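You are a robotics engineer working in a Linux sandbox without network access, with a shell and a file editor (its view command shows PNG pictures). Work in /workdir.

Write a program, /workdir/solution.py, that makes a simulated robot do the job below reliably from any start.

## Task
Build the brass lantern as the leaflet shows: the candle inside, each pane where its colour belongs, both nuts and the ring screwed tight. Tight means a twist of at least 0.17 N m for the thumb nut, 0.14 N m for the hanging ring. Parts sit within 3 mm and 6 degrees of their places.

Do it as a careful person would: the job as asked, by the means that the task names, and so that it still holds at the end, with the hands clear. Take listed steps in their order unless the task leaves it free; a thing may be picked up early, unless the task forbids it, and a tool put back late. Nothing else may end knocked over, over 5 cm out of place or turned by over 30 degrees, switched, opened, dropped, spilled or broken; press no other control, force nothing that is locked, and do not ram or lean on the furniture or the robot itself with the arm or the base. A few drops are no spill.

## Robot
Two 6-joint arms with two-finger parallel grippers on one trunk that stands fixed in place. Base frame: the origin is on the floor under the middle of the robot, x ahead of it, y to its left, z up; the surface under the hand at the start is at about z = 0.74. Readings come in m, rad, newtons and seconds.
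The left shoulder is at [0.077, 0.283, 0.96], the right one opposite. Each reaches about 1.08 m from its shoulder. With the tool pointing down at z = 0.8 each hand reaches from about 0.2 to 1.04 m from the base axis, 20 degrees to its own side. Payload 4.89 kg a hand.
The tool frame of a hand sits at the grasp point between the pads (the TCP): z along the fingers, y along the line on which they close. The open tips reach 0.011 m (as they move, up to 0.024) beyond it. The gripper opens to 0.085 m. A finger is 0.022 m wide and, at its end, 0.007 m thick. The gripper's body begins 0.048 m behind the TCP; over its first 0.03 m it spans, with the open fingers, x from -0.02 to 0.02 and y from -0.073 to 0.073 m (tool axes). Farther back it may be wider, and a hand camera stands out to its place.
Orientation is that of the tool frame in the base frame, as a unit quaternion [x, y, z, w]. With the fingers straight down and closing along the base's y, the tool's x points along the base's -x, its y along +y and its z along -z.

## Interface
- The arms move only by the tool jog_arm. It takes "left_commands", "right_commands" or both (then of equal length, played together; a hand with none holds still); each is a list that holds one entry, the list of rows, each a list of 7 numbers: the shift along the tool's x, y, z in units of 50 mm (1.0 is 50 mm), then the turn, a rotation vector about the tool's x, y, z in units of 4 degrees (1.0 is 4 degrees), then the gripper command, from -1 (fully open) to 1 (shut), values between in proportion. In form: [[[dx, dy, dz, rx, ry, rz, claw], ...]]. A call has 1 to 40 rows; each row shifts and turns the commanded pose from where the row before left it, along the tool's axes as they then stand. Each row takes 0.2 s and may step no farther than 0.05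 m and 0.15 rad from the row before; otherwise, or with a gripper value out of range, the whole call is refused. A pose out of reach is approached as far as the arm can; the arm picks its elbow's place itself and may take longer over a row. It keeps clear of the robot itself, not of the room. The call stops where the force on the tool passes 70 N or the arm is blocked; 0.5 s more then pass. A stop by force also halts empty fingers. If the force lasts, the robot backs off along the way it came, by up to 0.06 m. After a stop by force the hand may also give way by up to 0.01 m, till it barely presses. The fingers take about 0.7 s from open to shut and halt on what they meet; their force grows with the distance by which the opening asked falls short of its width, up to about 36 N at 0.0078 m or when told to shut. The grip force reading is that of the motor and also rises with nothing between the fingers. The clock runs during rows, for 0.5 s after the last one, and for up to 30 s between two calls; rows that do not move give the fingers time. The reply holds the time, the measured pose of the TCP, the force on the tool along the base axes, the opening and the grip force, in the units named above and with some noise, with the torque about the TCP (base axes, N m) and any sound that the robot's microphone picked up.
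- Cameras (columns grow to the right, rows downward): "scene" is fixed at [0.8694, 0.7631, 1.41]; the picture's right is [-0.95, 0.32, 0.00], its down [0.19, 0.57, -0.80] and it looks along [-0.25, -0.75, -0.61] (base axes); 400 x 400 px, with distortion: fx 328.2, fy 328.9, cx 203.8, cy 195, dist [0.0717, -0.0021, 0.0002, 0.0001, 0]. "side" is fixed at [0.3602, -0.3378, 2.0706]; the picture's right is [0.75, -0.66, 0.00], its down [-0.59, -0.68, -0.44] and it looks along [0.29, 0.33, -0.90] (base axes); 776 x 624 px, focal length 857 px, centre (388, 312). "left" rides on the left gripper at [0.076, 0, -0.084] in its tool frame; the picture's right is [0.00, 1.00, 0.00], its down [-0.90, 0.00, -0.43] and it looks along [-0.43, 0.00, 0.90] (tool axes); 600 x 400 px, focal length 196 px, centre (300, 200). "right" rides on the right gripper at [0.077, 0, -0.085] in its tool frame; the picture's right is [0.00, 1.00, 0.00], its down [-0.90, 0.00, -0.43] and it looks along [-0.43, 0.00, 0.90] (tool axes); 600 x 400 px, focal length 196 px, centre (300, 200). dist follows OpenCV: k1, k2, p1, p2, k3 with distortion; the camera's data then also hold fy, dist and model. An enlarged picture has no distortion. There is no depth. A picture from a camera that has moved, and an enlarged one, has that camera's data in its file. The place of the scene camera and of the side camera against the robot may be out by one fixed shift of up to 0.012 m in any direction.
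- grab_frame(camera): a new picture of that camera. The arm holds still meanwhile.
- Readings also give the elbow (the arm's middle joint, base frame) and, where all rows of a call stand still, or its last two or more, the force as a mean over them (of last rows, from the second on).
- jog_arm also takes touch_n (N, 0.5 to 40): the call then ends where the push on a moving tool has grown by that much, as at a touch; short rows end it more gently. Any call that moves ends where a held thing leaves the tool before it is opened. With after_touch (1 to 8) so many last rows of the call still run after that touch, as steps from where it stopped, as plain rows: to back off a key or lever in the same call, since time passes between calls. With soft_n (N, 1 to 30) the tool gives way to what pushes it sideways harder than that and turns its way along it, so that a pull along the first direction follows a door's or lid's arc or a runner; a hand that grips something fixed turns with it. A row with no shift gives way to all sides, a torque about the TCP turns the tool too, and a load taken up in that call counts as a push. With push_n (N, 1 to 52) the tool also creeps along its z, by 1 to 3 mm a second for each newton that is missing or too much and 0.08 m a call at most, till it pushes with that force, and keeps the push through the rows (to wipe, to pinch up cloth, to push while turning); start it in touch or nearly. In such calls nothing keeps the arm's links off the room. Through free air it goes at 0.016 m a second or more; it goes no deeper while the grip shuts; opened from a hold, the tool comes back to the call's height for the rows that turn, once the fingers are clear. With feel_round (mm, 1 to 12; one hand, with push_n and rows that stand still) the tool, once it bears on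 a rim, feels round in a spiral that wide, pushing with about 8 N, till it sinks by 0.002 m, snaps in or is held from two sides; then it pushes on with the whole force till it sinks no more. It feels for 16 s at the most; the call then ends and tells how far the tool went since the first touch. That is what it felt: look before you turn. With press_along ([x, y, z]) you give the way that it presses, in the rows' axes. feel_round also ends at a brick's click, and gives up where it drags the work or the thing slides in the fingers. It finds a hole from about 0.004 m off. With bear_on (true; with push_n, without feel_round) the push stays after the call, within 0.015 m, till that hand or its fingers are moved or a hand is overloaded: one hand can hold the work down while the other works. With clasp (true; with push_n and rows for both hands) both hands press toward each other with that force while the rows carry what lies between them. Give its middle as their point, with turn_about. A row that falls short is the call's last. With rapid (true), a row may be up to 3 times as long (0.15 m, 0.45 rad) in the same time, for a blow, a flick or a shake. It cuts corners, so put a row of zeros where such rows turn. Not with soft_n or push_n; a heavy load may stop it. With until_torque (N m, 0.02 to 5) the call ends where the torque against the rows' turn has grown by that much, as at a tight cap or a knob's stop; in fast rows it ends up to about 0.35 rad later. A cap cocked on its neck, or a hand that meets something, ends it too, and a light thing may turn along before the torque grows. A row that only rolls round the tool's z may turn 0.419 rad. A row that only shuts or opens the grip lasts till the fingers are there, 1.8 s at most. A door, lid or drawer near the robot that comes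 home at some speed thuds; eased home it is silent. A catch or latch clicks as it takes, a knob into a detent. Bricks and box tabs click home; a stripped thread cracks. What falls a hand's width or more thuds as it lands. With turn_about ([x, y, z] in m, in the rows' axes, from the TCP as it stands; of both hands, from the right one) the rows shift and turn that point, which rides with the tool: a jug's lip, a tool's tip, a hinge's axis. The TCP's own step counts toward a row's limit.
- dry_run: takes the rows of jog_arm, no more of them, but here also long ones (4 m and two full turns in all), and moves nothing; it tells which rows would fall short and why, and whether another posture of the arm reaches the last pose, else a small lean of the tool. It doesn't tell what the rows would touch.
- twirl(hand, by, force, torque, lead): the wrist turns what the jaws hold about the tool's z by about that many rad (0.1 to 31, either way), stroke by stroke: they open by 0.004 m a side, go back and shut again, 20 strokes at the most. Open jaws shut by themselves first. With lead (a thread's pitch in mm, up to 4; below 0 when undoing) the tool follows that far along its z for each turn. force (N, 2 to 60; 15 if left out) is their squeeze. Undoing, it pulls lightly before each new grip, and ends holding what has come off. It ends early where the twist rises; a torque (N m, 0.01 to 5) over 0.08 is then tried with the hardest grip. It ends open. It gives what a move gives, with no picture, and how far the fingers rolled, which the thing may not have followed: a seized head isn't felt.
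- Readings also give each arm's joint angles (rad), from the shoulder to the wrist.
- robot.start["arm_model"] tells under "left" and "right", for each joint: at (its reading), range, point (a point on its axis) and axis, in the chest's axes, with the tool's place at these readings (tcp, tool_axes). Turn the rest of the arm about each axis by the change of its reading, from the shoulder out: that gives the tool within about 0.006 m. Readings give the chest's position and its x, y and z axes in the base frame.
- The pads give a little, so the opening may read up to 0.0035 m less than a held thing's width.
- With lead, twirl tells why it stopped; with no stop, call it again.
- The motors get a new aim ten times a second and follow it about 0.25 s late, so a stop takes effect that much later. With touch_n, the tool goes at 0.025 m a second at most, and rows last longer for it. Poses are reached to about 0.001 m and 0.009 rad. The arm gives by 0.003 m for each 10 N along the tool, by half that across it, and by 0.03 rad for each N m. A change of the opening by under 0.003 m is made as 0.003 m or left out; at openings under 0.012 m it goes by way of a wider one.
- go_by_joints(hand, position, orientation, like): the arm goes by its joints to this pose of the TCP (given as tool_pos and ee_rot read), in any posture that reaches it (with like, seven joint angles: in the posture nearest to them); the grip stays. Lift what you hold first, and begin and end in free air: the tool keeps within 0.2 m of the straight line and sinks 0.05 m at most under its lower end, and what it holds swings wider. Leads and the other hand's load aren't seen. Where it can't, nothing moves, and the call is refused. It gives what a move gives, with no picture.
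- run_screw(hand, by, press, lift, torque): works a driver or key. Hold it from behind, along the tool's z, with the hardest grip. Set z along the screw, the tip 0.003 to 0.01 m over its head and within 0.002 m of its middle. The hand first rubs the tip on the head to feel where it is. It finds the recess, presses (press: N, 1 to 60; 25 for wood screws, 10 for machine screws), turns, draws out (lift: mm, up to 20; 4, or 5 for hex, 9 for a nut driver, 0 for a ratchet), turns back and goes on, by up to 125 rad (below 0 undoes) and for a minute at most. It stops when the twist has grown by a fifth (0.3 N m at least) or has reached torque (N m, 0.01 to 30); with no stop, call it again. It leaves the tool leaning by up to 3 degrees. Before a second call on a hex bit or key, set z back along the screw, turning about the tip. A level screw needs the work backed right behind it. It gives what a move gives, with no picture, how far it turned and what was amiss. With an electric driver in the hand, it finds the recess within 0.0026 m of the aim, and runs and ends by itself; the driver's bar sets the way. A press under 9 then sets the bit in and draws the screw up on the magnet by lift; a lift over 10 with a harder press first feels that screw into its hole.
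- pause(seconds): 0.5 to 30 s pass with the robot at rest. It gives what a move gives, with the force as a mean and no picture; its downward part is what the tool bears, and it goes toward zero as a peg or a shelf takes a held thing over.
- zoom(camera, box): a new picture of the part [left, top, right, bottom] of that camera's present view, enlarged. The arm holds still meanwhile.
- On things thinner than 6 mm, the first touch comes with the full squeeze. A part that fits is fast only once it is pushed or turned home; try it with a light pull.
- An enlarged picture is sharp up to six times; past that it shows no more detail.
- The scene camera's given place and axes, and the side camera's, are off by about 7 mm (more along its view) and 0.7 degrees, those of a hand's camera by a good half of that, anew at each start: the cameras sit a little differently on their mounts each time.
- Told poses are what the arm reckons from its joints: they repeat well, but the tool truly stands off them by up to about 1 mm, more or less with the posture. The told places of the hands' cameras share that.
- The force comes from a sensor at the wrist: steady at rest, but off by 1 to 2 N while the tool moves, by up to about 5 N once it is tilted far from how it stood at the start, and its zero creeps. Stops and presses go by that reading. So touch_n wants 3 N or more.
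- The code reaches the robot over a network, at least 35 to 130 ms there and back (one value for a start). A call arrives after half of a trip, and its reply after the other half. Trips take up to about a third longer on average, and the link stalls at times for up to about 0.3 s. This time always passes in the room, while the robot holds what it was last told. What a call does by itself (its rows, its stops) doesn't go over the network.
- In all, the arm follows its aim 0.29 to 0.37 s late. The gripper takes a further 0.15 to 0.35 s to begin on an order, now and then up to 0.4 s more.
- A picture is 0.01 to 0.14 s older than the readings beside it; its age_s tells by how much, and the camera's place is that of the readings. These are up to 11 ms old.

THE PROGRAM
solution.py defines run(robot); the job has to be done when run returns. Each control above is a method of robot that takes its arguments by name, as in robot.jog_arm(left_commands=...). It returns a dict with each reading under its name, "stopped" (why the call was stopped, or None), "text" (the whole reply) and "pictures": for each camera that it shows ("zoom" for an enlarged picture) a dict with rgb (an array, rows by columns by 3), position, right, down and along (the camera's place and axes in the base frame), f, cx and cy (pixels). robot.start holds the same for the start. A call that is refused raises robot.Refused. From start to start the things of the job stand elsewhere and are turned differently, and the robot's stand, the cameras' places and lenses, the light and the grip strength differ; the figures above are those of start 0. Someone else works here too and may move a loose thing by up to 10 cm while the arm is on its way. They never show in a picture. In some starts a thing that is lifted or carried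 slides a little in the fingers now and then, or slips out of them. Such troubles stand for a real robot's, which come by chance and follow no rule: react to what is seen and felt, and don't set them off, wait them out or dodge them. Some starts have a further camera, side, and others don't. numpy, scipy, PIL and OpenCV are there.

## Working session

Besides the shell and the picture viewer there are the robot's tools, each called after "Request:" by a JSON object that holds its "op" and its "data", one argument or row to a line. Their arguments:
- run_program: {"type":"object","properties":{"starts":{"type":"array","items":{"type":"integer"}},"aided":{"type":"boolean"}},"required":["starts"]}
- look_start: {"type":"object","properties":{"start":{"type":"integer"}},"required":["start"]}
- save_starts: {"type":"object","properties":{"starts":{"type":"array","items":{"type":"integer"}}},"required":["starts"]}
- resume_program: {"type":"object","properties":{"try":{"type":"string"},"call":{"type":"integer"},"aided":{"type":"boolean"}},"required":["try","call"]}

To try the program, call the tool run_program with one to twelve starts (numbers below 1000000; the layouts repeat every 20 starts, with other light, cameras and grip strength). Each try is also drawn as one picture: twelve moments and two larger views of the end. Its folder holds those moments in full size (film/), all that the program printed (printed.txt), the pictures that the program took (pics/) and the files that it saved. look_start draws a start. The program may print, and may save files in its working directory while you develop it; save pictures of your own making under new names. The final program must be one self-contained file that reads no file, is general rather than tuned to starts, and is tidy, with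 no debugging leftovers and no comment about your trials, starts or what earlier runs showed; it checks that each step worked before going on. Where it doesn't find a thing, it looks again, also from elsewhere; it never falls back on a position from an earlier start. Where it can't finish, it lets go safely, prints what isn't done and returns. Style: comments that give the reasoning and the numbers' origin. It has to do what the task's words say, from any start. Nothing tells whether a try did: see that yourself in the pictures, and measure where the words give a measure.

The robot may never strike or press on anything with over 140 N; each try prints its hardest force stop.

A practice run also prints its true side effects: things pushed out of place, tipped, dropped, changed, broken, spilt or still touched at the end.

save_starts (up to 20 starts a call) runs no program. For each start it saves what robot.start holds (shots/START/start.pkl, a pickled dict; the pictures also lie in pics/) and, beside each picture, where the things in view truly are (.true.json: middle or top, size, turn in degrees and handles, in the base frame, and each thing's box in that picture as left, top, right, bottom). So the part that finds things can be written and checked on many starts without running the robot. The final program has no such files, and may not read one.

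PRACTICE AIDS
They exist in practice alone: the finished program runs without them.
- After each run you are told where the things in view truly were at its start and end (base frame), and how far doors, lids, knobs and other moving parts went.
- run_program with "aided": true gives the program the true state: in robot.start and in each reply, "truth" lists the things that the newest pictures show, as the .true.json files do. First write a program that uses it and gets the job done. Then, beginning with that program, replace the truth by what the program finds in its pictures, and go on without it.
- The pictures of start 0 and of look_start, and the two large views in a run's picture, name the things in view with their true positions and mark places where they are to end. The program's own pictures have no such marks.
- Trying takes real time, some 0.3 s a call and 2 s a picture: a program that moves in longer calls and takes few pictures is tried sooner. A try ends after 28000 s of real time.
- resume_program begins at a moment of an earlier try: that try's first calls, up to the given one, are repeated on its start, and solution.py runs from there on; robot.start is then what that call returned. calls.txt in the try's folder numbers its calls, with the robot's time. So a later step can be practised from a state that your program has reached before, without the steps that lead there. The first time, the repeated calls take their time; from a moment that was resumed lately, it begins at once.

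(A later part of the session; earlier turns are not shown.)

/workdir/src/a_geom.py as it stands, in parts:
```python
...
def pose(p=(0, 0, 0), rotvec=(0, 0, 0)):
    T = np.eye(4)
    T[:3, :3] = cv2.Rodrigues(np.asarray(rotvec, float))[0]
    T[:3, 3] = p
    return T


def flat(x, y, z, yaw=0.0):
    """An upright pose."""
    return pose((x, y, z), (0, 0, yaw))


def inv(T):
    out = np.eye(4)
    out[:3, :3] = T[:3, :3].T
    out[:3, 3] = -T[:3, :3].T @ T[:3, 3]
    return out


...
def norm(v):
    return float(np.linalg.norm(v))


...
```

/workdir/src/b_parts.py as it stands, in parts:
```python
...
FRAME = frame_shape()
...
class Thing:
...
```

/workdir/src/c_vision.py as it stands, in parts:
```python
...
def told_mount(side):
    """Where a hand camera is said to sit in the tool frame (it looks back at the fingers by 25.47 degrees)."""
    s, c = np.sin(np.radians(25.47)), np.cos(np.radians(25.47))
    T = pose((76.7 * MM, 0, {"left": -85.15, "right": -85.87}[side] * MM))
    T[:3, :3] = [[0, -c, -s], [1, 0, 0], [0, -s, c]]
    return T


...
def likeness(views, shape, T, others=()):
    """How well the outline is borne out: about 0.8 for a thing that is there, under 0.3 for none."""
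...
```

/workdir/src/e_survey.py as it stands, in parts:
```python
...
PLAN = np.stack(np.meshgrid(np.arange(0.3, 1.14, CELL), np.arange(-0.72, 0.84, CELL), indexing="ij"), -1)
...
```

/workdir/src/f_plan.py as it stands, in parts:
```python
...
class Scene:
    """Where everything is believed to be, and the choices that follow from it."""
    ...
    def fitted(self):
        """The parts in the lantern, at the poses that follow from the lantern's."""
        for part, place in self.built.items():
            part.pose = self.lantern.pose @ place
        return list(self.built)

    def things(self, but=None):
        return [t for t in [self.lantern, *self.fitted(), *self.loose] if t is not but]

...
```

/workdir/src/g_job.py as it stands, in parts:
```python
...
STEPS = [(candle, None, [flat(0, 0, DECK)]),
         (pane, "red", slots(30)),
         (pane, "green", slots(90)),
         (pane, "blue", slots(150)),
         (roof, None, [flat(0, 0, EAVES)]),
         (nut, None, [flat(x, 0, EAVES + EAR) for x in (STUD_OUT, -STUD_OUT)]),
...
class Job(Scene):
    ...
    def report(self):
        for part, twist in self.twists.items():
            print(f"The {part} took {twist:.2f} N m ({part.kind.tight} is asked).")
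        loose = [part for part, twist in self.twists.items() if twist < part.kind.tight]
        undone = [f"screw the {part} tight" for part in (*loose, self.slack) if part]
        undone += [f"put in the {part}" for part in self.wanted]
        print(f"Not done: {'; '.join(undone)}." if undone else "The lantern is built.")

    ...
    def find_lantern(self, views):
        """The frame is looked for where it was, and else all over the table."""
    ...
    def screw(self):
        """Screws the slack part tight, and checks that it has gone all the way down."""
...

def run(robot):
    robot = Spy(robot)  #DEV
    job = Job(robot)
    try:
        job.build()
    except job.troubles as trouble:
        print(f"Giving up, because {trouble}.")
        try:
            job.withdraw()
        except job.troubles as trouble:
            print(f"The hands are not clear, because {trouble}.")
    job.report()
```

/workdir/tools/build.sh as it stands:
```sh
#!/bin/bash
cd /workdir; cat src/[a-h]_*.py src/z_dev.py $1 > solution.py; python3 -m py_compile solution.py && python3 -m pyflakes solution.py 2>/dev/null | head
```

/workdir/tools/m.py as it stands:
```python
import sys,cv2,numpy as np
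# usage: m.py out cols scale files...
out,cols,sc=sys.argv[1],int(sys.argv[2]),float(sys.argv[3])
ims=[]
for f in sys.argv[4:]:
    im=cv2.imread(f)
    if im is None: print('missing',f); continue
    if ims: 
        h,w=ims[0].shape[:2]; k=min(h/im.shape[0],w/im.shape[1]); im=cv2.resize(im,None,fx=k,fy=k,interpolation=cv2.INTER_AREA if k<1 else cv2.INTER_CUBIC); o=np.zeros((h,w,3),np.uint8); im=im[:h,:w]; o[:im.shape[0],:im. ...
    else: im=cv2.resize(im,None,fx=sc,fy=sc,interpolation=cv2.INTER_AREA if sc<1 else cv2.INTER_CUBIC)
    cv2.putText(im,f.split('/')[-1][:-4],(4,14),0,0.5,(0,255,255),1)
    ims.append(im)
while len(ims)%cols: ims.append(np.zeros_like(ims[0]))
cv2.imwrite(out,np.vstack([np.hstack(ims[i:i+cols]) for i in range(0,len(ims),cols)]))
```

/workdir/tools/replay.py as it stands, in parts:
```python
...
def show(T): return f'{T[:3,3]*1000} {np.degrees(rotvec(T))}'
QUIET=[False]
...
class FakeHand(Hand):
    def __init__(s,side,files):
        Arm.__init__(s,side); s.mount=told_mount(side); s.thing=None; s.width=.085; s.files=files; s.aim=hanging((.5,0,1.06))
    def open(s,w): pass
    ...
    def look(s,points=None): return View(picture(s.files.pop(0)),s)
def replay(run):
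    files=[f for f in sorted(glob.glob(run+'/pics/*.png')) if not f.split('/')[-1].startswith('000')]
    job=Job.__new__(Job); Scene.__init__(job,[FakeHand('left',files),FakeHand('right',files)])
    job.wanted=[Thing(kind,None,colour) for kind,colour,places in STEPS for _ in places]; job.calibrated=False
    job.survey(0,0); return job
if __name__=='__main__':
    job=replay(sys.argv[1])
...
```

```bash
cd /workdir; export OMP_NUM_THREADS=1; cat > /tmp/r1.py <<'E'
exec(open('/workdir/tools/replay.py').read().split("if __name__")[0])
def TRACE(tag,*a):
    if tag in('pane','fallen','spot','calibrated','lantern'): print(tag,*a)
job=replay(sys.argv[1])
for t in job.things(): print(t,t.upright,show(t.pose),t.middle)
E
python /tmp/r1.py runs/023_start512359; python tools/m.py v/f1.png 3 0.8 runs/023_start512359/pics/0{08,10,13,15}_left.png runs/023_start512359/pics/0{19,21,24,26}_right.png runs/023_start512359/pics/0{31,33,36,40}_zoom.png
```

```text
spot 0.39 [0.552 0.078] [('frame', 1, 0.52)]
calibrated right 0.23260546662522727 [ 7.077  3.3   -3.095] [0.056 0.257 0.098]
calibrated left 0.178604688902773 [-4.767  2.72  -2.67 ] [-0.064 -0.196 -0.06 ]
spot 0.59 [ 0.465 -0.204] [('roof', 1, 0.87)]
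spot 0.72 [0.675 0.315] [('rack', 1, 0.82)]
spot 0.71 [ 0.654 -0.234] [('rack', 1, 0.85)]
pane 0.72 blue
pane 0.79 red
pane 0.72 green
pane 0.8 green
pane 0.73 blue
pane 0.73 red
spot 0.89 [0.525 0.426] [('nut', 1, 0.85), ('nut', 0, 0.5), ('ring', 0, 0.07)]
spot 0.88 [0.456 0.189] [('nut', 1, 0.83), ('nut', 0, 0.34), ('ring', 1, 0.19), ('ring', 0, 0.13)]
spot 0.83 [0.51  0.234] [('candle', 1, 0.85), ('candle', 0, 0.37), ('ring', 1, 0.3), ('ring', 0, 0.23)]
spot 0.78 [ 0.474 -0.084] [('ring', 1, 0.17), ('ring', 0, 0.66)]
frame True [552.574  73.957 740.   ] [ -0.     -0.    115.177] [0.553 0.074 0.814]
roof True [ 469.761 -204.421  740.   ] [  0.    -0.   172.67] [ 0.47  -0.204  0.781]
rack True [673.348 315.674 740.   ] [ -0.      0.    112.194] [0.673 0.316 0.753]
rack True [ 651.059 -234.614  740.   ] [ 0.    -0.    71.519] [ 0.651 -0.235  0.753]
blue pane True [701.679 246.231 748.   ] [ -0.      0.    112.194] [0.702 0.246 0.802]
red pane True [673.348 315.674 748.   ] [ -0.      0.    112.194] [0.673 0.316 0.802]
green pane True [645.017 385.117 748.   ] [ -0.      0.    112.194] [0.645 0.385 0.802]
green pane True [ 627.285 -305.746  748.   ] [ 0.    -0.    71.519] [ 0.627 -0.306  0.802]
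blue pane True [ 651.059 -234.614  748.   ] [ 0.    -0.    71.519] [ 0.651 -0.235  0.802]
red pane True [ 674.833 -163.482  748.   ] [ 0.    -0.    71.519] [ 0.675 -0.163  0.802]
nut True [524.859 425.869 740.   ] [0. 0. 0.] [0.525 0.426 0.755]
nut True [458.099 187.555 740.   ] [-0. -0. -0.] [0.458 0.188 0.755]
candle True [510.491 233.79  740.   ] [-0. -0. -0.] [0.51  0.234 0.775]
ring False [482.349 -84.6   754.454] [ 77.797 -84.643 -64.248] [ 0.46  -0.083  0.748]
```

View /workdir/v/f1.png

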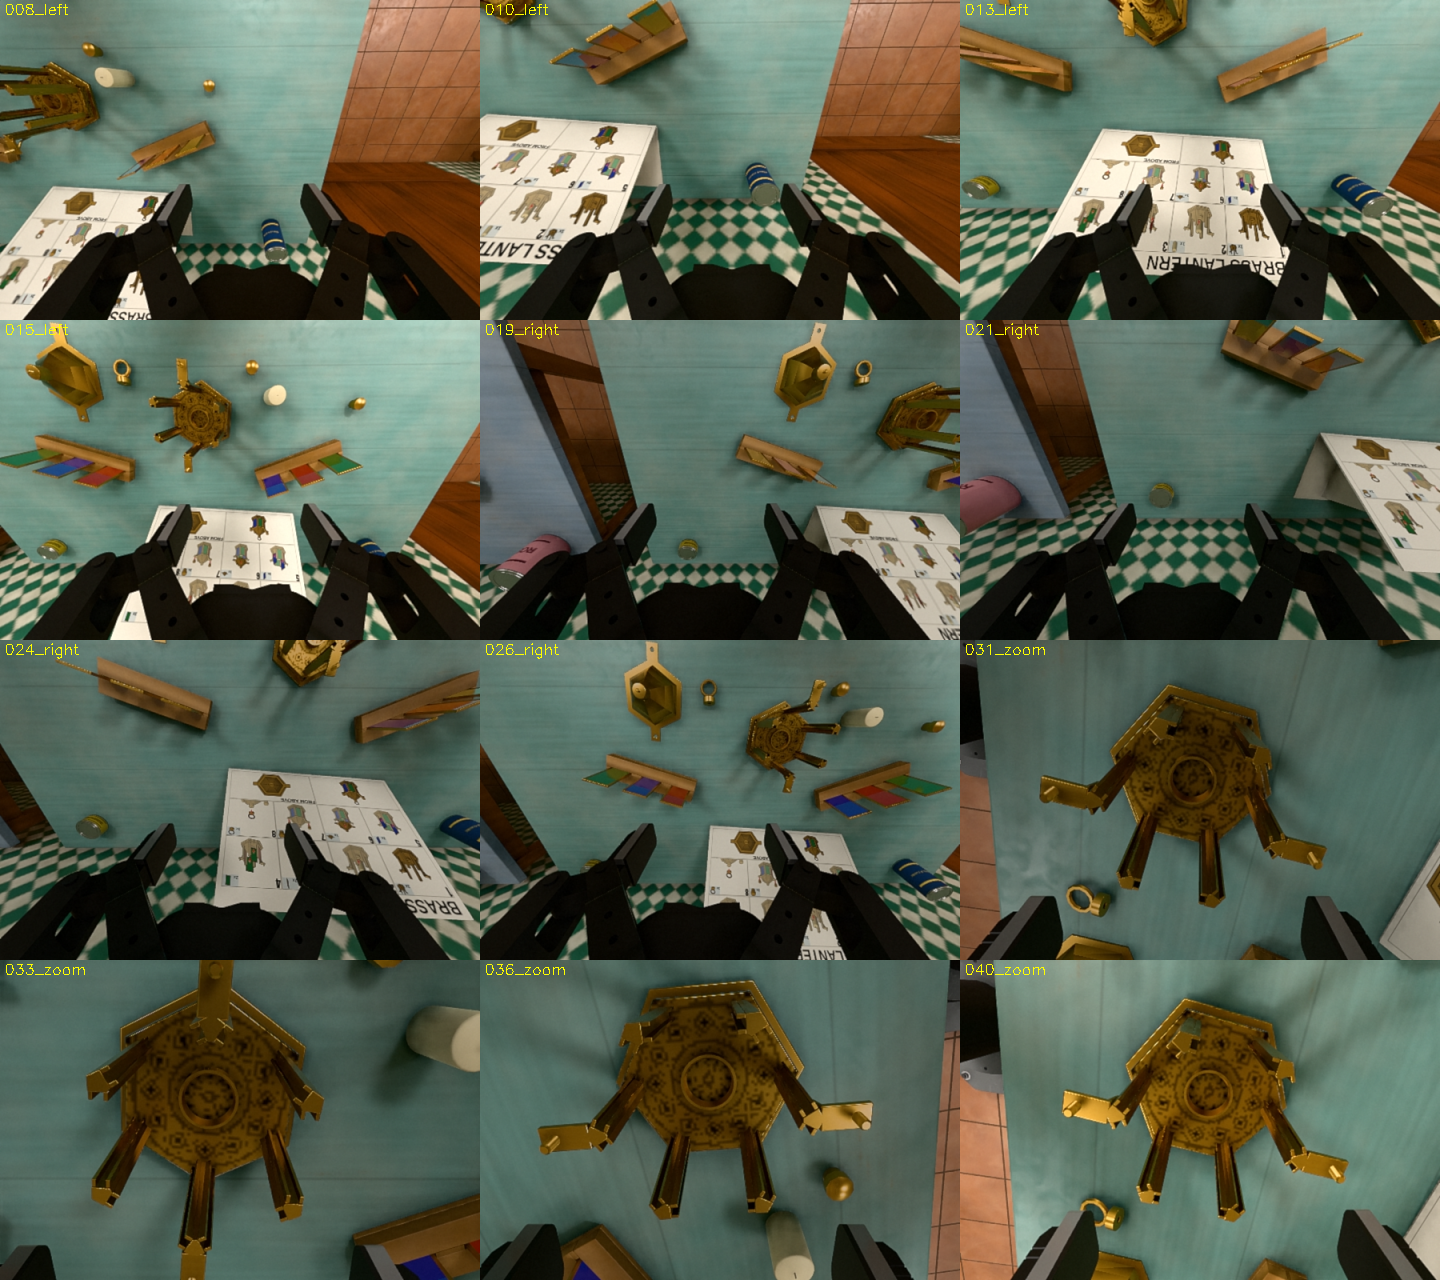

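```bash
cd /workdir; export OMP_NUM_THREADS=1; cat > /tmp/r2.py <<'E'
exec(open('/workdir/tools/replay.py').read().split("if __name__")[0])
out=[]
def TRACE(tag,*a):
    if tag in('spot',): out.append(f'spot {a[0]:.2f} {a[2]}')
    if tag=='calibrated': out.append(f'{a[0]} miss {a[1]:.2f}')
_cal=calibrate
def calibrate(hand,views,T):
    m,T=_cal(hand,views,T)
    out.append(str([round(float(likeness(views,FRAME,T@flat(0,0,0,k*np.pi/3))),2) for k in (0,1,-1)])+f' mount {norm((inv(told_mount(hand.side))@hand.mount)[:3,3])*1000:.1f}')
    return m,T
for run in sys.argv[1:]:
    files=[f for f in sorted(glob.glob(run+'/pics/*.png')) if not f.split('/')[-1].startswith('000')]
    job=Job.__new__(Job); Scene.__init__(job,[FakeHand('left',files),FakeHand('right',files)]); job.calibrated=False
    views=[h.look() for h in job.hands for _ in range(4)]
    out.clear()
    try: job.find_lantern(views)
    except Exception as e: out.append(repr(e))
    print(run.split('/')[-1],' | '.join(out),flush=True)
E
(python /tmp/r2.py runs/023_* runs/020_* runs/018_* > /tmp/a.txt &  python /tmp/r2.py runs/021_* runs/022_* > /tmp/b.txt; wait); cat /tmp/a.txt /tmp/b.txt
```

```text
023_start130266 spot 0.52 [('frame', 1, 0.64)] | [0.9, 0.8, 0.79] mount 7.4 | right miss 0.26 | [0.89, 0.78, 0.76] mount 3.0 | left miss 0.31
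023_start277750 spot 0.52 [('frame', 1, 0.75)] | [0.88, 0.79, 0.78] mount 5.4 | right miss 0.31 | [0.9, 0.82, 0.79] mount 5.7 | left miss 0.14
023_start351934 spot 0.55 [('frame', 1, 0.62)] | [0.9, 0.82, 0.81] mount 4.9 | right miss 0.24 | [0.89, 0.81, 0.79] mount 8.0 | left miss 0.22
023_start408881 spot 0.55 [('frame', 1, 0.72)] | [0.92, 0.84, 0.81] mount 5.7 | right miss 0.27 | [0.89, 0.8, 0.78] mount 2.6 | left miss 0.26
023_start48213 spot 0.53 [('frame', 1, 0.81)] | [0.89, 0.82, 0.78] mount 6.1 | right miss 0.19 | [0.89, 0.82, 0.78] mount 4.4 | left miss 0.27
023_start512359 spot 0.39 [('frame', 1, 0.52)] | [0.77, 0.89, 0.78] mount 8.4 | right miss 0.23 | [0.77, 0.9, 0.77] mount 6.1 | left miss 0.18
023_start633115 spot 0.52 [('frame', 1, 0.74)] | [0.9, 0.77, 0.77] mount 2.2 | right miss 0.11 | [0.9, 0.78, 0.77] mount 6.1 | left miss 0.17
023_start704128 spot 0.50 [('frame', 1, 0.77)] | [0.9, 0.83, 0.78] mount 7.8 | right miss 0.26 | [0.88, 0.81, 0.78] mount 3.9 | left miss 0.29
023_start818472 spot 0.52 [('frame', 1, 0.67)] | [0.91, 0.79, 0.79] mount 6.5 | right miss 0.33 | [0.9, 0.78, 0.78] mount 4.6 | left miss 0.23
023_start900003 spot 0.46 [('frame', 1, 0.72)] | [0.9, 0.79, 0.79] mount 6.7 | right miss 0.22 | [0.9, 0.8, 0.79] mount 8.5 | left miss 0.20
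023_start90417 spot 0.56 [('frame', 1, 0.7)] | [0.91, 0.79, 0.78] mount 2.4 | right miss 0.29 | [0.9, 0.78, 0.77] mount 0.9 | left miss 0.13
023_start967798 spot 0.47 [('frame', 1, 0.06)] | spot 0.43 [('frame', 1, 0.25)] | spot 0.43 [('frame', 1, 0.7)] | [0.91, 0.81, 0.82] mount 4.4 | right miss 0.19 | [0.9, 0.8, 0.81] mount 10.8 | left miss 0.24
020_start135 spot 0.54 [('frame', 1, 0.54)] | [0.92, 0.81, 0.8] mount 3.0 | right miss 0.20 | [0.89, 0.79, 0.78] mount 12.6 | left miss 0.31
020_start143 spot 0.52 [('frame', 1, 0.78)] | [0.91, 0.79, 0.79] mount 4.1 | right miss 0.20 | [0.89, 0.79, 0.78] mount 5.3 | left miss 0.21
020_start148 spot 0.53 [('frame', 1, 0.71)] | [0.89, 0.81, 0.77] mount 3.6 | right miss 0.21 | [0.89, 0.82, 0.78] mount 7.6 | left miss 0.29
020_start152 spot 0.55 [('frame', 1, 0.72)] | [0.9, 0.78, 0.78] mount 8.1 | right miss 0.27 | [0.89, 0.77, 0.78] mount 5.1 | left miss 0.29
018_start120 spot 0.57 [('frame', 1, 0.82)] | [0.91, 0.78, 0.79] mount 2.5 | right miss 0.13 | [0.91, 0.79, 0.79] mount 3.9 | left miss 0.17
018_start124 spot 0.45 [('frame', 1, 0.77)] | [0.91, 0.79, 0.79] mount 2.7 | right miss 0.18 | [0.91, 0.78, 0.79] mount 8.5 | left miss 0.38
018_start127 spot 0.54 [('frame', 1, 0.65)] | [0.9, 0.81, 0.81] mount 6.7 | right miss 0.31 | [0.88, 0.79, 0.78] mount 11.3 | left miss 0.33
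018_start129 spot 0.58 [('frame', 1, 0.82)] | [0.9, 0.78, 0.78] mount 2.9 | right miss 0.21 | [0.92, 0.79, 0.79] mount 1.4 | left miss 0.16
018_start131 spot 0.53 [('frame', 1, 0.71)] | [0.91, 0.8, 0.79] mount 3.7 | right miss 0.13 | [0.91, 0.79, 0.8] mount 7.5 | left miss 0.24
018_start135 spot 0.54 [('frame', 1, 0.51)] | [0.91, 0.8, 0.8] mount 3.0 | right miss 0.19 | [0.9, 0.78, 0.77] mount 12.7 | left miss 0.35
018_start136 spot 0.49 [('frame', 1, 0.74)] | [0.9, 0.8, 0.79] mount 5.7 | right miss 0.37 | [0.89, 0.8, 0.79] mount 5.0 | left miss 0.27
018_start138 spot 0.45 [('frame', 1, 0.77)] | [0.89, 0.8, 0.81] mount 1.5 | right miss 0.17 | [0.88, 0.8, 0.79] mount 7.9 | left miss 0.29
021_start201 spot 0.59 [('frame', 1, 0.73)] | [0.9, 0.82, 0.8] mount 6.6 | right miss 0.32 | [0.9, 0.82, 0.8] mount 1.3 | left miss 0.33
021_start222 spot 0.63 [('frame', 1, 0.74)] | [0.91, 0.79, 0.82] mount 0.9 | right miss 0.14 | [0.9, 0.78, 0.82] mount 7.8 | left miss 0.15
021_start245 spot 0.51 [('frame', 1, 0.61)] | [0.89, 0.78, 0.76] mount 11.6 | right miss 0.27 | [0.89, 0.78, 0.76] mount 8.8 | left miss 0.29
021_start266 spot 0.56 [('frame', 1, 0.76)] | [0.91, 0.8, 0.8] mount 3.3 | right miss 0.20 | [0.9, 0.78, 0.78] mount 1.7 | left miss 0.17
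021_start290 spot 0.45 [('frame', 1, 0.58)] | [0.9, 0.8, 0.8] mount 7.3 | right miss 0.26 | [0.9, 0.83, 0.8] mount 9.9 | left miss 0.36
021_start313 spot 0.52 [('frame', 1, 0.65)] | [0.9, 0.83, 0.79] mount 3.4 | right miss 0.14 | [0.9, 0.82, 0.78] mount 5.5 | left miss 0.25
021_start334 spot 0.55 [('frame', 1, 0.76)] | [0.91, 0.81, 0.8] mount 5.5 | right miss 0.32 | [0.91, 0.82, 0.81] mount 2.0 | left miss 0.22
021_start357 spot 0.60 [('frame', 1, 0.79)] | [0.91, 0.79, 0.79] mount 4.7 | right miss 0.23 | [0.91, 0.78, 0.77] mount 1.7 | left miss 0.28
021_start379 spot 0.57 [('frame', 1, 0.78)] | [0.91, 0.79, 0.82] mount 1.0 | right miss 0.19 | [0.9, 0.81, 0.81] mount 7.2 | left miss 0.26
021_start404 spot 0.46 [('frame', 1, 0.82)] | [0.91, 0.79, 0.79] mount 3.6 | right miss 0.34 | [0.9, 0.79, 0.79] mount 2.8 | left miss 0.24
021_start418 spot 0.47 [('frame', 1, 0.05)] | spot 0.41 [('frame', 1, 0.17)] | spot 0.41 [('frame', 1, 0.57)] | [0.89, 0.81, 0.82] mount 6.2 | right miss 0.29 | [0.9, 0.81, 0.82] mount 3.4 | left miss 0.34
021_start435 spot 0.56 [('frame', 1, 0.69)] | [0.91, 0.79, 0.78] mount 7.1 | right miss 0.27 | [0.92, 0.8, 0.79] mount 4.7 | left miss 0.23
022_start505 spot 0.61 [('frame', 1, 0.69)] | [0.89, 0.79, 0.76] mount 3.0 | right miss 0.22 | [0.89, 0.78, 0.76] mount 1.1 | left miss 0.17
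022_start520 spot 0.62 [('frame', 1, 0.67)] | [0.91, 0.78, 0.8] mount 5.0 | right miss 0.20 | [0.91, 0.79, 0.78] mount 3.1 | left miss 0.16
022_start543 spot 0.52 [('frame', 1, 0.73)] | [0.89, 0.78, 0.77] mount 0.4 | right miss 0.28 | [0.88, 0.77, 0.77] mount 5.6 | left miss 0.31
022_start567 spot 0.60 [('frame', 1, 0.78)] | [0.91, 0.8, 0.8] mount 5.7 | right miss 0.20 | [0.9, 0.79, 0.79] mount 7.2 | left miss 0.28
022_start588 spot 0.55 [('frame', 1, 0.8)] | [0.9, 0.82, 0.78] mount 2.1 | right miss 0.16 | [0.89, 0.82, 0.78] mount 2.1 | left miss 0.19
022_start609 spot 0.59 [('frame', 1, 0.78)] | [0.91, 0.8, 0.8] mount 8.7 | right miss 0.25 | [0.91, 0.78, 0.79] mount 5.0 | left miss 0.22
022_start631 spot 0.56 [('frame', 1, 0.78)] | [0.89, 0.78, 0.77] mount 5.0 | right miss 0.18 | [0.91, 0.79, 0.8] mount 8.1 | left miss 0.26
022_start652 spot 0.56 [('frame', 1, 0.62)] | [0.9, 0.79, 0.77] mount 4.4 | right miss 0.17 | [0.9, 0.79, 0.78] mount 9.7 | left miss 0.27
022_start676 spot 0.48 [('frame', 1, 0.65)] | [0.91, 0.82, 0.82] mount 7.9 | right miss 0.20 | [0.9, 0.81, 0.79] mount 7.0 | left miss 0.18
022_start698 spot 0.45 [('frame', 1, 0.04)] | spot 0.43 [('frame', 1, 0.67)] | [0.88, 0.79, 0.8] mount 2.6 | right miss 0.23 | [0.89, 0.8, 0.8] mount 2.8 | left miss 0.25
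022_start702 spot 0.55 [('frame', 1, 0.73)] | [0.9, 0.78, 0.82] mount 7.6 | right miss 0.31 | [0.89, 0.78, 0.82] mount 2.6 | left miss 0.48
022_start724 spot 0.48 [('frame', 1, 0.75)] | [0.91, 0.8, 0.79] mount 4.0 | right miss 0.20 | [0.91, 0.79, 0.79] mount 2.5 | left miss 0.23
```

```bash
cd /workdir; cat runs/023_start967798/calls.txt | cut -c1-200 | sed -n '1,3p'; wc -l runs/023_start967798/calls.txt; ls runs/023_start967798/pics | grep png | tail -50 | tr '\n' ' '
```

```text
1 1.4 s jog_arm
2 2.7 s jog_arm
3 5.3 s jog_arm
597 runs/023_start967798/calls.txt
320_zoom.png 330_zoom.png 331_zoom.png 332_zoom.png 335_zoom.png 336_zoom.png 337_zoom.png 342_zoom.png 343_zoom.png 347_zoom.png 392_zoom.png 395_zoom.png 396_zoom.png 400_zoom.png 409_zoom.png 410_zoom.png 411_zoom.png 416_zoom.png 417_zoom.png 420_zoom.png 473_zoom.png 476_zoom.png 477_zoom.png 481_zoom.png 482_zoom.png 487_left.png 489_left.png 491_left.png 493_left.png 497_right.png 499_right.png 501_right.png 503_right.png 507_zoom.png 562_zoom.png 565_zoom.png 566_zoom.png 569_zoom.png 575_zoom.png 580_zoom.png 591_zoom.png 600_zoom.png 601_zoom.png 602_zoom.png 608_zoom.png 609_zoom.png 613_zoom.png 647_zoom.png 650_zoom.png 651_zoom.png 
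```

```bash
cd /workdir; export OMP_NUM_THREADS=1; R=runs/023_start967798/pics; python tools/m.py v/f2.png 3 0.8 $R/{410,411,417,420,473,476,477,481,482,507,562,565,566,396,651}_zoom.png; sed -n '360,530p' runs/023_start967798/calls.txt | awk '{printf "%s:%s:%s ", $1,$2,substr($4,1,1)}'
```

```text
360:688.4:j 361:692.5:j 362:697.0:j 363:697.0:z 364:697.6:z 365:697.9:z 366:699.0:j 367:701.0:j 368:702.2:j 369:704.2:j 370:704.3:z 371:704.7:z 372:709.2:j 373:711.3:j 374:711.4:z 375:714.9:j 376:718.4:j 377:719.8:j 378:720.7:j 379:721.5:j 380:726.8:j 381:728.4:j 382:733.0:j 383:734.3:j 384:741.0:j 385:742.6:j 386:747.3:j 387:748.8:j 388:753.0:j 389:753.8:j 390:754.8:j 391:755.6:j 392:756.5:j 393:757.3:j 394:758.1:j 395:759.0:j 396:759.9:j 397:760.8:j 398:761.6:j 399:762.5:j 400:763.3:j 401:764.1:j 402:765.0:j 403:765.8:j 404:766.6:j 405:767.5:j 406:768.5:j 407:770.1:j 408:774.8:j 409:776.0:j 410:776.9:j 411:777.7:j 412:778.5:j 413:779.4:j 414:780.3:j 415:787.0:j 416:789.0:j 417:794.0:j 418:795.2:j 419:799.1:j 420:800.0:j 421:800.8:j 422:802.5:j 423:805.1:j 424:805.2:z 425:810.0:j 426:814.1:j 427:814.1:z 428:814.5:z 429:818.6:j 430:820.2:j 431:824.3:j 432:824.4:z 433:824.7:z 434:826.1:j 435:827.3:j 436:831.4:j 437:833.0:j 438:833.1:g 439:835.1:j 440:835.2:g 441:837.8:j 442:837.9:g 443:840.0:j 444:840.0:g 445:842.7:j 446:844.5:j 447:844.6:g 448:846.8:j 449:846.9:g 450:849.5:j 451:849.6:g 452:851.4:j 453:851.5:g 454:854.5:j 455:860.7:j 456:865.1:j 457:865.2:z 458:868.6:j 459:872.0:j 460:873.3:j 461:874.1:j 462:874.9:j 463:879.0:j 464:880.6:j 465:884.9:j 466:886.3:j 467:891.8:j 468:893.4:j 469:897.7:j 470:898.9:j 471:902.8:j 472:903.6:j 473:904.5:j 474:905.5:j 475:906.5:j 476:907.3:j 477:908.1:j 478:909.0:j 479:909.8:j 480:910.8:j 481:911.6:j 482:912.4:j 483:913.3:j 484:914.1:j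 485:915.0:j 486:915.8:j 487:916.6:j 488:917.5:j 489:919.1:j 490:923.4:j 491:924.6:j 492:925.5:j 493:926.3:j 494:927.1:j 495:928.0:j 496:932.2:j 497:933.9:j 498:938.1:j 499:939.5:j 500:943.6:j 501:944.4:j 502:945.2:j 503:946.1:j 504:946.9:j 505:947.8:j 506:948.6:j 507:949.5:j 508:951.2:j 509:953.8:j 510:953.9:z 511:958.7:j 512:962.8:j 513:962.9:z 514:963.3:z 515:965.9:j 516:970.1:j 517:970.1:z 518:974.0:j 519:975.4:j 520:976.9:j 521:979.5:j 522:983.4:j 523:983.4:z 524:984.7:j 525:987.6:j 526:989.0:j 527:989.1:z 528:992.4:j 529:993.9:j 530:995.1:j 
```

View /workdir/v/f2.png

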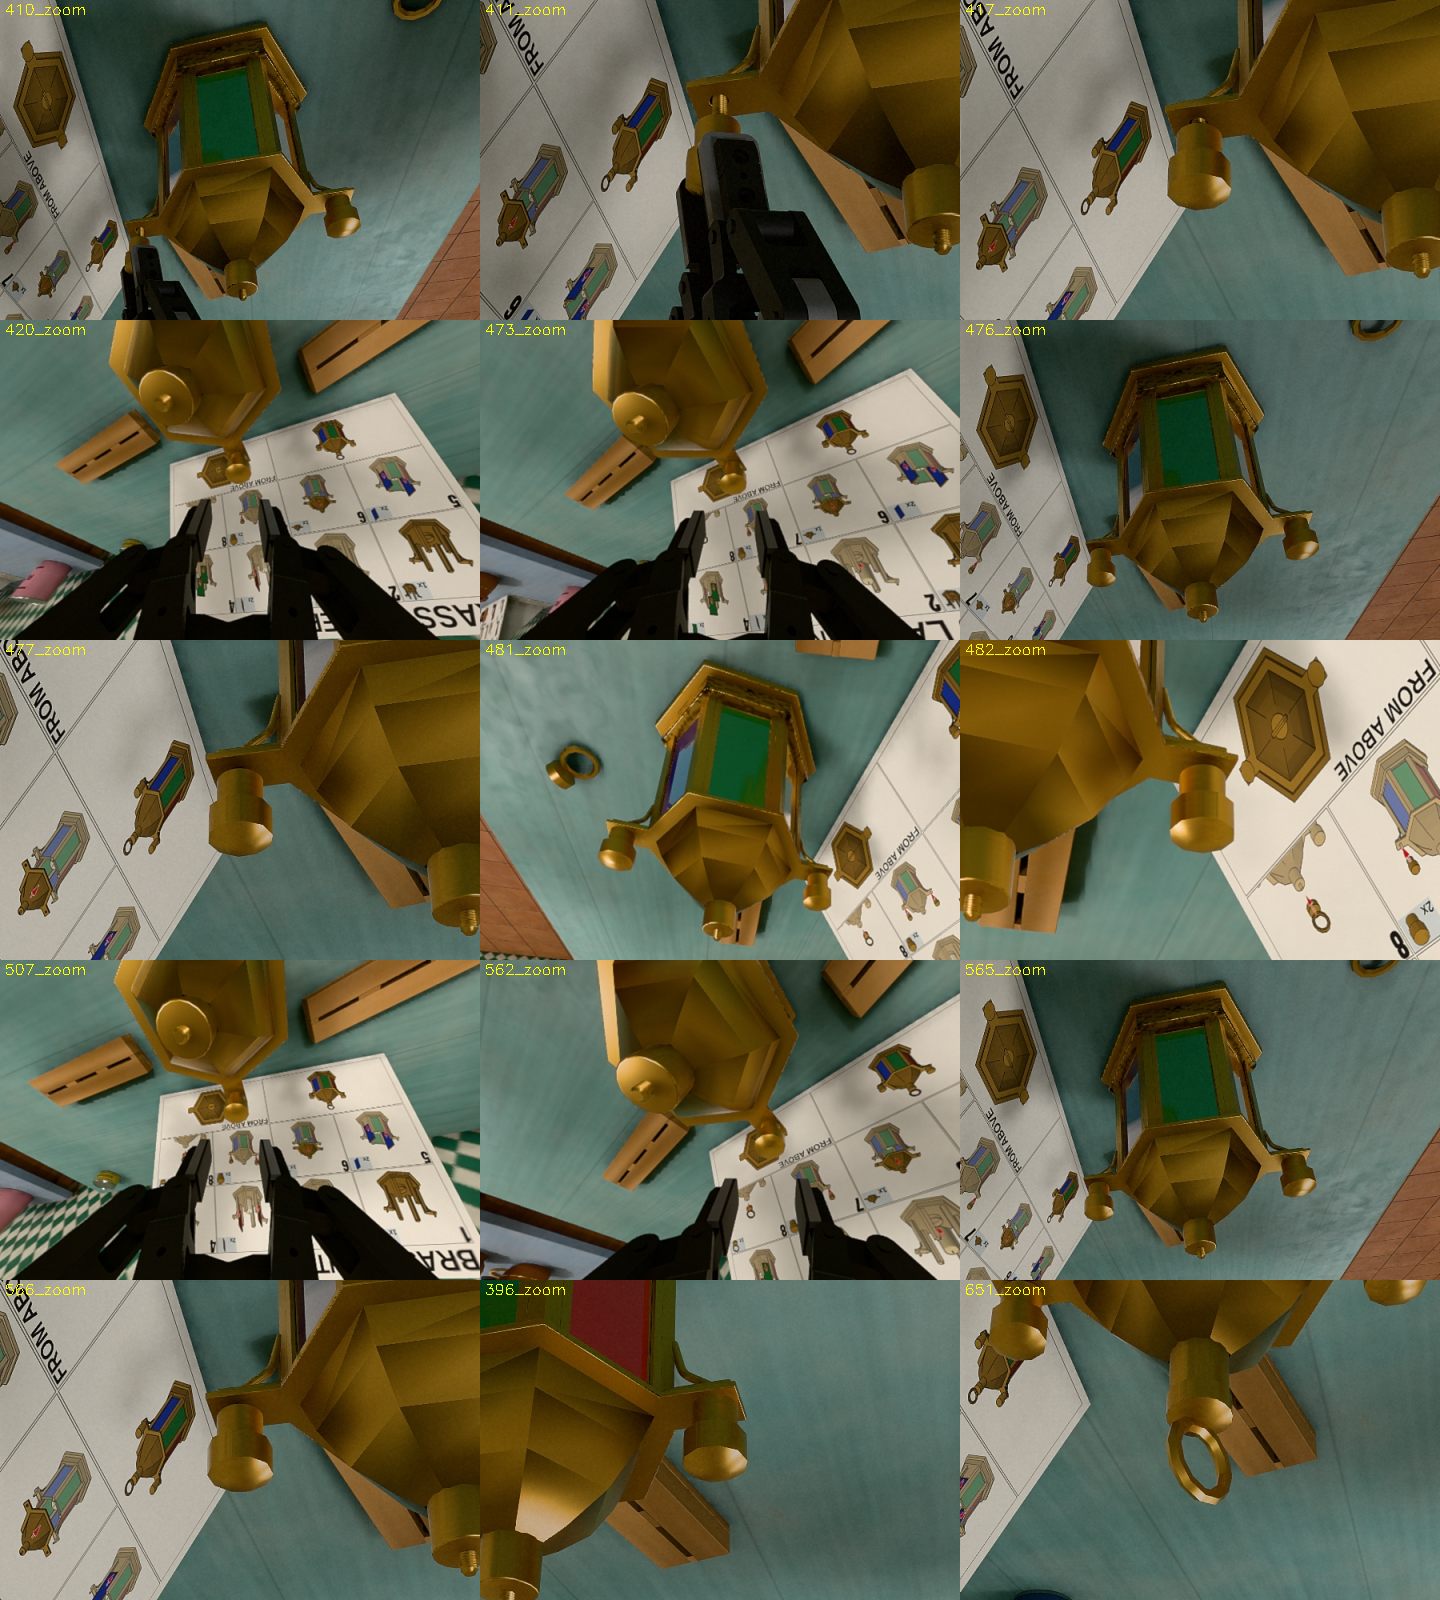

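```bash
cd /workdir; export OMP_NUM_THREADS=1; cat > tools/mkresume.py <<'E'
"""Writes /tmp/res.py: a run() that screws a nut that sits on its stud. args: run, x sign of the stud"""
exec(open('/workdir/tools/replay.py').read().split("if __name__")[0])
QUIET[0]=True
job=replay(sys.argv[1])
print(show(job.lantern.pose))
open('/tmp/res.py','w').write(f'''
def run(robot):
    robot=Spy(robot); job=Job(robot); job.calibrated=job.sure=True
    for h,m in zip(job.hands,{[h.mount.tolist() for h in job.hands]}): h.mount=np.array(m)
    job.lantern=Thing(roofed_frame,np.array({job.lantern.pose.tolist()}))
    job.inland=np.ones(PLAN.shape[:2])
    for kind,colour,places in STEPS[:-1]:
        for p in places:
            if kind is roof: continue
            t=Thing(kind,None,colour); job.built[t]=p
            if kind is nut and np.sign(p[0,3])=={sys.argv[2]}: job.slack=t
    job.fitted(); job.wanted=[]
    log(job.slack.pose[:3,3])
    try: job.screw()
    except Trouble as t: print(t)
    job.report()
''')
E
python tools/mkresume.py runs/023_start967798 1
```

```text
[797.899  43.676 740.   ] [  0.     -0.    177.377]
```

```bash
cd /workdir; export OMP_NUM_THREADS=1; python tools/mkresume.py runs/023_start967798 -1; tools/build.sh /tmp/res.py; tail -22 solution.py | cut -c1-150
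```

```text
[797.899  43.676 740.   ] [  0.     -0.    177.377]
        n=t['name']; x,y,z=t['centre']; a=np.radians(t['yaw'])
        if n=='hanging ring': out.append(('ring',RING,flat(x,y,.748,a)@pose(rotvec=[np.radians(105.6),0,0])@pose([0,0,-.024])))
        elif n=='pane rack': out.append(('rack',RACK,flat(x,y,TABLE,a)))
        elif n.endswith('pane'): out.append((n,PANE,flat(x,y,TABLE+RACK_FLOOR,a)))
        elif n in('lantern frame','lantern roof','pillar candle','thumb nut'): out.append((n.split()[1],dict(frame=FRAME,roof=ROOF,candle=CANDLE,nut=N
    return out

def run(robot):
    robot=Spy(robot); job=Job(robot); job.calibrated=job.sure=True
    for h,m in zip(job.hands,[[[0.00039712021510201974, -0.9035589508262629, -0.4284636095134308, 0.07125559548294255], [0.9999990876167807, 0.0009120
    job.lantern=Thing(roofed_frame,np.array([[-0.9989525506579996, -0.045758076160129495, 4.021289094135872e-15, 0.7978991414987785], [0.0457580761601
    job.inland=np.ones(PLAN.shape[:2])
    for kind,colour,places in STEPS[:-1]:
        for p in places:
            if kind is roof: continue
            t=Thing(kind,None,colour); job.built[t]=p
            if kind is nut and np.sign(p[0,3])==-1: job.slack=t
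    job.fitted(); job.wanted=[]
    log(job.slack.pose[:3,3])
    try: job.screw()
    except Trouble as t: print(t)
    job.report()
```

Request:
{"op": "resume_program", "data": {
  "try": "023_start967798",
  "call": 371
}}

```text
start 967798: the program ran to its end; ended at 785 s after 50 calls; force stops 0; side effects: none; picture: runs/024_start967798/film.png
truly, at the start (base frame, m): lantern frame middle [0.798, 0.045, 0.814], turned 178.0 degrees; green pane middle [0.829, 0.338, 0.802], turned -80.0 degrees; red pane middle [0.842, 0.264, 0.802], turned -80.0 degrees; blue pane middle [0.855, 0.191, 0.802], turned -80.0 degrees; red pane middle [0.824, -0.15, 0.802], turned -88.0 degrees; blue pane middle [0.828, -0.225, 0.802], turned -88.0 degrees; green pane middle [0.831, -0.3, 0.802], turned -88.0 degrees; pillar candle middle [0.722, 0.275, 0.776], turned -7.0 degrees; lantern roof middle [0.635, -0.216, 0.781], turned 41.0 degrees; thumb nut middle [0.696, 0.221, 0.755], turned 54.0 degrees; thumb nut middle [0.583, 0.432, 0.755], turned -8.0 degrees; hanging ring middle [0.642, -0.016, 0.748], turned 125.0 degrees; pane rack middle [0.842, 0.264, 0.753], turned -80.0 degrees; pane rack middle [0.828, -0.225, 0.753], turned -88.0 degrees
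truly, at the end (base frame, m): lantern frame middle [0.799, 0.044, 0.814], turned 177.0 degrees; green pane middle [0.801, 0.095, 0.818], turned -3.0 degrees; red pane middle [0.844, 0.067, 0.818], turned -63.0 degrees; blue pane middle [0.757, 0.071, 0.818], turned 57.0 degrees; red pane middle [0.755, 0.022, 0.818], turned 117.0 degrees; blue pane middle [0.841, 0.017, 0.818], turned -123.0 degrees; green pane middle [0.797, -0.005, 0.818], turned -3.0 degrees; pillar candle middle [0.799, 0.044, 0.8], turned -11.0 degrees; lantern roof middle [0.799, 0.044, 0.915], turned -3.0 degrees; thumb nut middle [0.719, 0.048, 0.892], turned 13.0 degrees; thumb nut middle [0.879, 0.04, 0.897], turned 2.0 degrees; hanging ring middle [0.642, -0.016, 0.748], turned 125.0 degrees; pane rack middle [0.842, 0.264, 0.753], turned -80.0 degrees; leaflet middle [1.024, 0.061, 0.873], turned -96.0 degrees
the nut is tight but not seen down on its seat
Not done: screw the nut tight.
```

```bash
cd /workdir; cat runs/024_start967798/log.txt | cut -c1-190
```

```text
[0.88 0.04 0.88]
    [1] jog_arm l 1  t=706.1 p=[ 860.    49.1 1060.2] F=[-0.6 -0.1  0.3] T=[ 0.02 -0.07 -0.02] w=35.6 q7=-0.29
    [2] jog_arm r 17  t=710.1 p=[ 449.6 -519.3 1060.2] F=[ 0.   0.6 -0.9] T=[-0.06  0.01 -0.01] w=85.3 q7=-0.59
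    [3] jog_arm l 7  t=712.2 p=[874.3  42.  969.9] F=[-1.6 -0.3  0. ] T=[ 0.03 -0.2  -0.01] w=35.6 q7=-0.164
LOCATE 001_locate_frame frame q 0.93  moved [-0.03  0.72  0.  ] [ 0.   -0.    0.12]
    [5] jog_arm l 15  t=716.4 p=[864.3  41.  970.8] F=[-0.9  0.5  0.7] T=[-0.08 -0.1  -0.08] w=35.6 q7=1.354
    [6] jog_arm l 14 {'touch_n': 4} t=719.9 p=[875.2  36.2 919.8] F=[-1.3  0.8  1. ] T=[-0.14 -0.14 -0.09] w=35.6 q7=1.354
    [7] jog_arm l 1  t=721.3 p=[874.8  36.5 919.9] F=[-3.3  1.6  0.6] T=[-0.03 -0.17 -0.09] w=24.8 q7=1.354
    [8] jog_arm l 1  t=722.1 p=[875.   36.5 919.7] F=[-2.8  3.9  3.6] T=[-0.04 -0.06 -0.04] w=24.8 q7=1.283
TWIST 0.05 59.69
    [9] jog_arm l 1  t=723.0 p=[874.7  36.7 919.7] F=[-2.8  4.9  3. ] T=[ 0.   -0.06 -0.02] w=24.8 q7=1.208
TWIST 0.07 59.19
    [10] jog_arm l 21 {'until_torque': 0.1} t=728.2 p=[880.2  43.9 919.3] F=[ 8.  -1.   1.8] T=[ 0.28 -0.05  0.02] w=24.8 q7=-1.667
    [11] jog_arm l 1  t=729.9 p=[880.3  43.9 919.3] F=[ 0.4 -1.   0.8] T=[ 0.15  0.08 -0.03] w=35.6 q7=-1.667
    [12] jog_arm l 22  t=735.0 p=[874.1  36.6 919.6] F=[-1.7  1.   0.7] T=[-0.15 -0.22 -0.13] w=35.6 q7=1.349
    [13] jog_arm l 1  t=736.2 p=[876.3  36.6 919.8] F=[ 5.7 -0.2  0.5] T=[-0.25 -0.31 -0.17] w=24.8 q7=1.351
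    [14] jog_arm l 22 {'until_torque': 0.1} t=739.3 p=[874.5  38.9 919.9] F=[0.2 0.9 0.4] T=[-0.12 -0.16 -0.12] w=24.8 q7=0.651 STOP stopped in row 7 (left hand): the torque grew by the amou
    [15] jog_arm l 1  t=740.1 p=[874.4  39.2 919.9] F=[2.2 3.5 0.6] T=[-0.03 -0.08 -0.02] w=24.8 q7=0.578
TWIST 0.07 55.29
    [16] jog_arm l 1  t=741.0 p=[874.4  39.9 919.5] F=[1.  2.9 0.3] T=[-0.12 -0.19 -0.06] w=24.8 q7=0.504
TWIST 0.03 54.79
    [17] jog_arm l 1  t=741.8 p=[874.3  40.1 919.5] F=[0.6 3.8 1.4] T=[-0.06 -0.13 -0.03] w=24.8 q7=0.429
TWIST 0.06 54.29
    [18] jog_arm l 1  t=742.9 p=[874.2  40.3 919.8] F=[1.4 4.  0. ] T=[-0.05 -0.09 -0.05] w=24.8 q7=0.354
TWIST 0.04 53.79
    [19] jog_arm l 1  t=743.7 p=[874.2  40.5 919.8] F=[-0.2  2.6  0.1] T=[ 0.01 -0.06  0.  ] w=24.8 q7=0.288
TWIST 0.09 53.29
    [20] jog_arm l 1  t=744.5 p=[874.3  41.  919.6] F=[0.5 3.6 0. ] T=[-0.06 -0.09  0.  ] w=24.8 q7=0.209
TWIST 0.09 52.79
    [21] jog_arm l 1  t=745.4 p=[874.3  41.2 919.6] F=[ 1.5  2.9 -0.6] T=[ 0.06 -0.1   0.01] w=24.8 q7=0.138
TWIST 0.1 52.29
    [22] jog_arm l 1  t=746.2 p=[874.4  41.5 919.6] F=[1.5 3.5 1. ] T=[0.15 0.05 0.02] w=24.8 q7=0.066
TWIST 0.11 51.79
    [23] jog_arm l 1  t=747.0 p=[874.4  41.7 919.7] F=[2.9 2.1 0.9] T=[-0.04 -0.02  0.  ] w=24.8 q7=-0.005
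TWIST 0.09 51.29
    [24] jog_arm l 1  t=747.9 p=[874.5  42.  919.6] F=[1.9 1.5 0.4] T=[-0.05 -0.13  0.  ] w=24.8 q7=-0.077
TWIST 0.09 50.79
    [25] jog_arm l 1  t=748.7 p=[874.5  42.2 919.6] F=[0.7 2.8 0.7] T=[-0.04 -0.13  0.03] w=24.8 q7=-0.155
TWIST 0.12 50.29
    [26] jog_arm l 1  t=749.6 p=[874.6  42.4 919.6] F=[2.4 3.3 0.7] T=[-0.1   0.03  0.03] w=24.8 q7=-0.225
TWIST 0.12 49.79
    [27] jog_arm l 1  t=750.4 p=[874.8  42.7 919.6] F=[2.1 2.7 1. ] T=[ 0.05 -0.03  0.03] w=24.8 q7=-0.302
TWIST 0.12 49.29
    [28] jog_arm l 1  t=751.3 p=[875.   43.  919.7] F=[3.4 0.8 0.7] T=[0.14 0.   0.06] w=24.8 q7=-0.375
TWIST 0.15 48.79
    [29] jog_arm l 1  t=752.2 p=[875.2  43.1 919.7] F=[2.2 2.1 0.4] T=[0.02 0.07 0.01] w=24.8 q7=-0.445
TWIST 0.1 48.29
    [30] jog_arm l 1  t=753.0 p=[875.5  43.4 919.7] F=[1.6 2.6 0.5] T=[0.06 0.08 0.03] w=24.8 q7=-0.524
TWIST 0.12 47.79
    [31] jog_arm l 1  t=753.9 p=[875.8  43.7 919.4] F=[ 3.6  0.  -0.4] T=[ 0.   -0.07  0.04] w=24.8 q7=-0.593
TWIST 0.13 47.29
    [32] jog_arm l 1  t=754.7 p=[876.   43.9 919.4] F=[2.9 0.9 0.2] T=[0.05 0.05 0.02] w=24.8 q7=-0.665
TWIST 0.11 46.79
    [33] jog_arm l 1  t=755.7 p=[876.3  44.1 919.4] F=[ 1.6  2.9 -0.2] T=[0.07 0.03 0.04] w=24.8 q7=-0.742
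TWIST 0.13 46.29
    [34] jog_arm l 1  t=756.5 p=[876.5  44.5 919.6] F=[3.8 0.2 0.2] T=[ 0.15 -0.03  0.07] w=24.8 q7=-0.819
TWIST 0.16 45.79
    [35] jog_arm l 1  t=757.4 p=[876.8  44.5 919.7] F=[4.2 0.5 0.5] T=[0.23 0.08 0.04] w=24.8 q7=-0.892
TWIST 0.13 45.29
    [36] jog_arm l 1  t=758.2 p=[877.   44.6 919.7] F=[4.4 0.  0.5] T=[0.17 0.11 0.04] w=24.8 q7=-0.962
TWIST 0.13 44.79
    [37] jog_arm l 1  t=759.1 p=[877.3  44.5 919.5] F=[4.4 0.5 1.6] T=[0.08 0.09 0.04] w=24.8 q7=-1.038
TWIST 0.13 44.29
    [38] jog_arm l 1  t=759.9 p=[877.6  44.6 919.5] F=[ 4.2 -0.9  0.8] T=[0.14 0.01 0.06] w=24.8 q7=-1.112
TWIST 0.15 43.79
    [39] jog_arm l 1  t=761.4 p=[877.6  44.6 919.6] F=[-0.6 -1.   0.8] T=[ 0.14 -0.06  0.02] w=35.6 q7=-1.114
    [40] jog_arm l 10  t=764.0 p=[876.8  43.7 969.9] F=[ 0.7 -0.2  0.1] T=[ 0.04  0.13 -0.04] w=35.6 q7=-1.112
LOCATE 002_locate_frame frame q 0.85  moved [-0.77 -0.27  0.  ] [-0.   -0.   -0.54]
    [42] jog_arm l 19  t=769.5 p=[ 450.1  520.4 1060.1] F=[ 0.  -0.2  0.7] T=[ 0.04  0.01 -0.03] w=35.6 q7=-0.588
    [43] jog_arm r 17  t=773.6 p=[ 833.  -133.1 1078.8] F=[ 0.4 -1.9 -1.6] T=[0.39 0.03 0.04] w=85.3 q7=-1.239
SIDE 003_side_frame frame q 0.89  moved [-0.28 -1.76 -0.07] [-0.03  0.02  0.07]
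SEEN 004_seen_nut nut q 0.81  moved [ 0.06 -0.03  5.49] [-0. -0.  0.]
    [46] jog_arm r 17  t=778.5 p=[ 450.1 -519.2 1059.9] F=[-0.2  0.3 -0.9] T=[-0.03 -0.03 -0.02] w=85.3 q7=-0.586
    [47] jog_arm l 1  t=780.3 p=[ 449.9  520.7 1060.2] F=[-1.1  0.2  1.1] T=[-0.03 -0.15 -0.03] w=85.3 q7=-0.59
    [48] jog_arm l 17  t=784.4 p=[ 825.6  222.7 1086.2] F=[ 0.2 -0.8 -1. ] T=[-0.05  0.06 -0.03] w=85.3 q7=-1.389
SIDE 005_side_frame frame q 0.86  moved [-0.16 -0.21 -0.29] [-0.03 -0.01 -0.01]
SEEN 006_seen_nut nut q 0.84  moved [-0.02  0.    4.89] [-0. -0.  0.]
```

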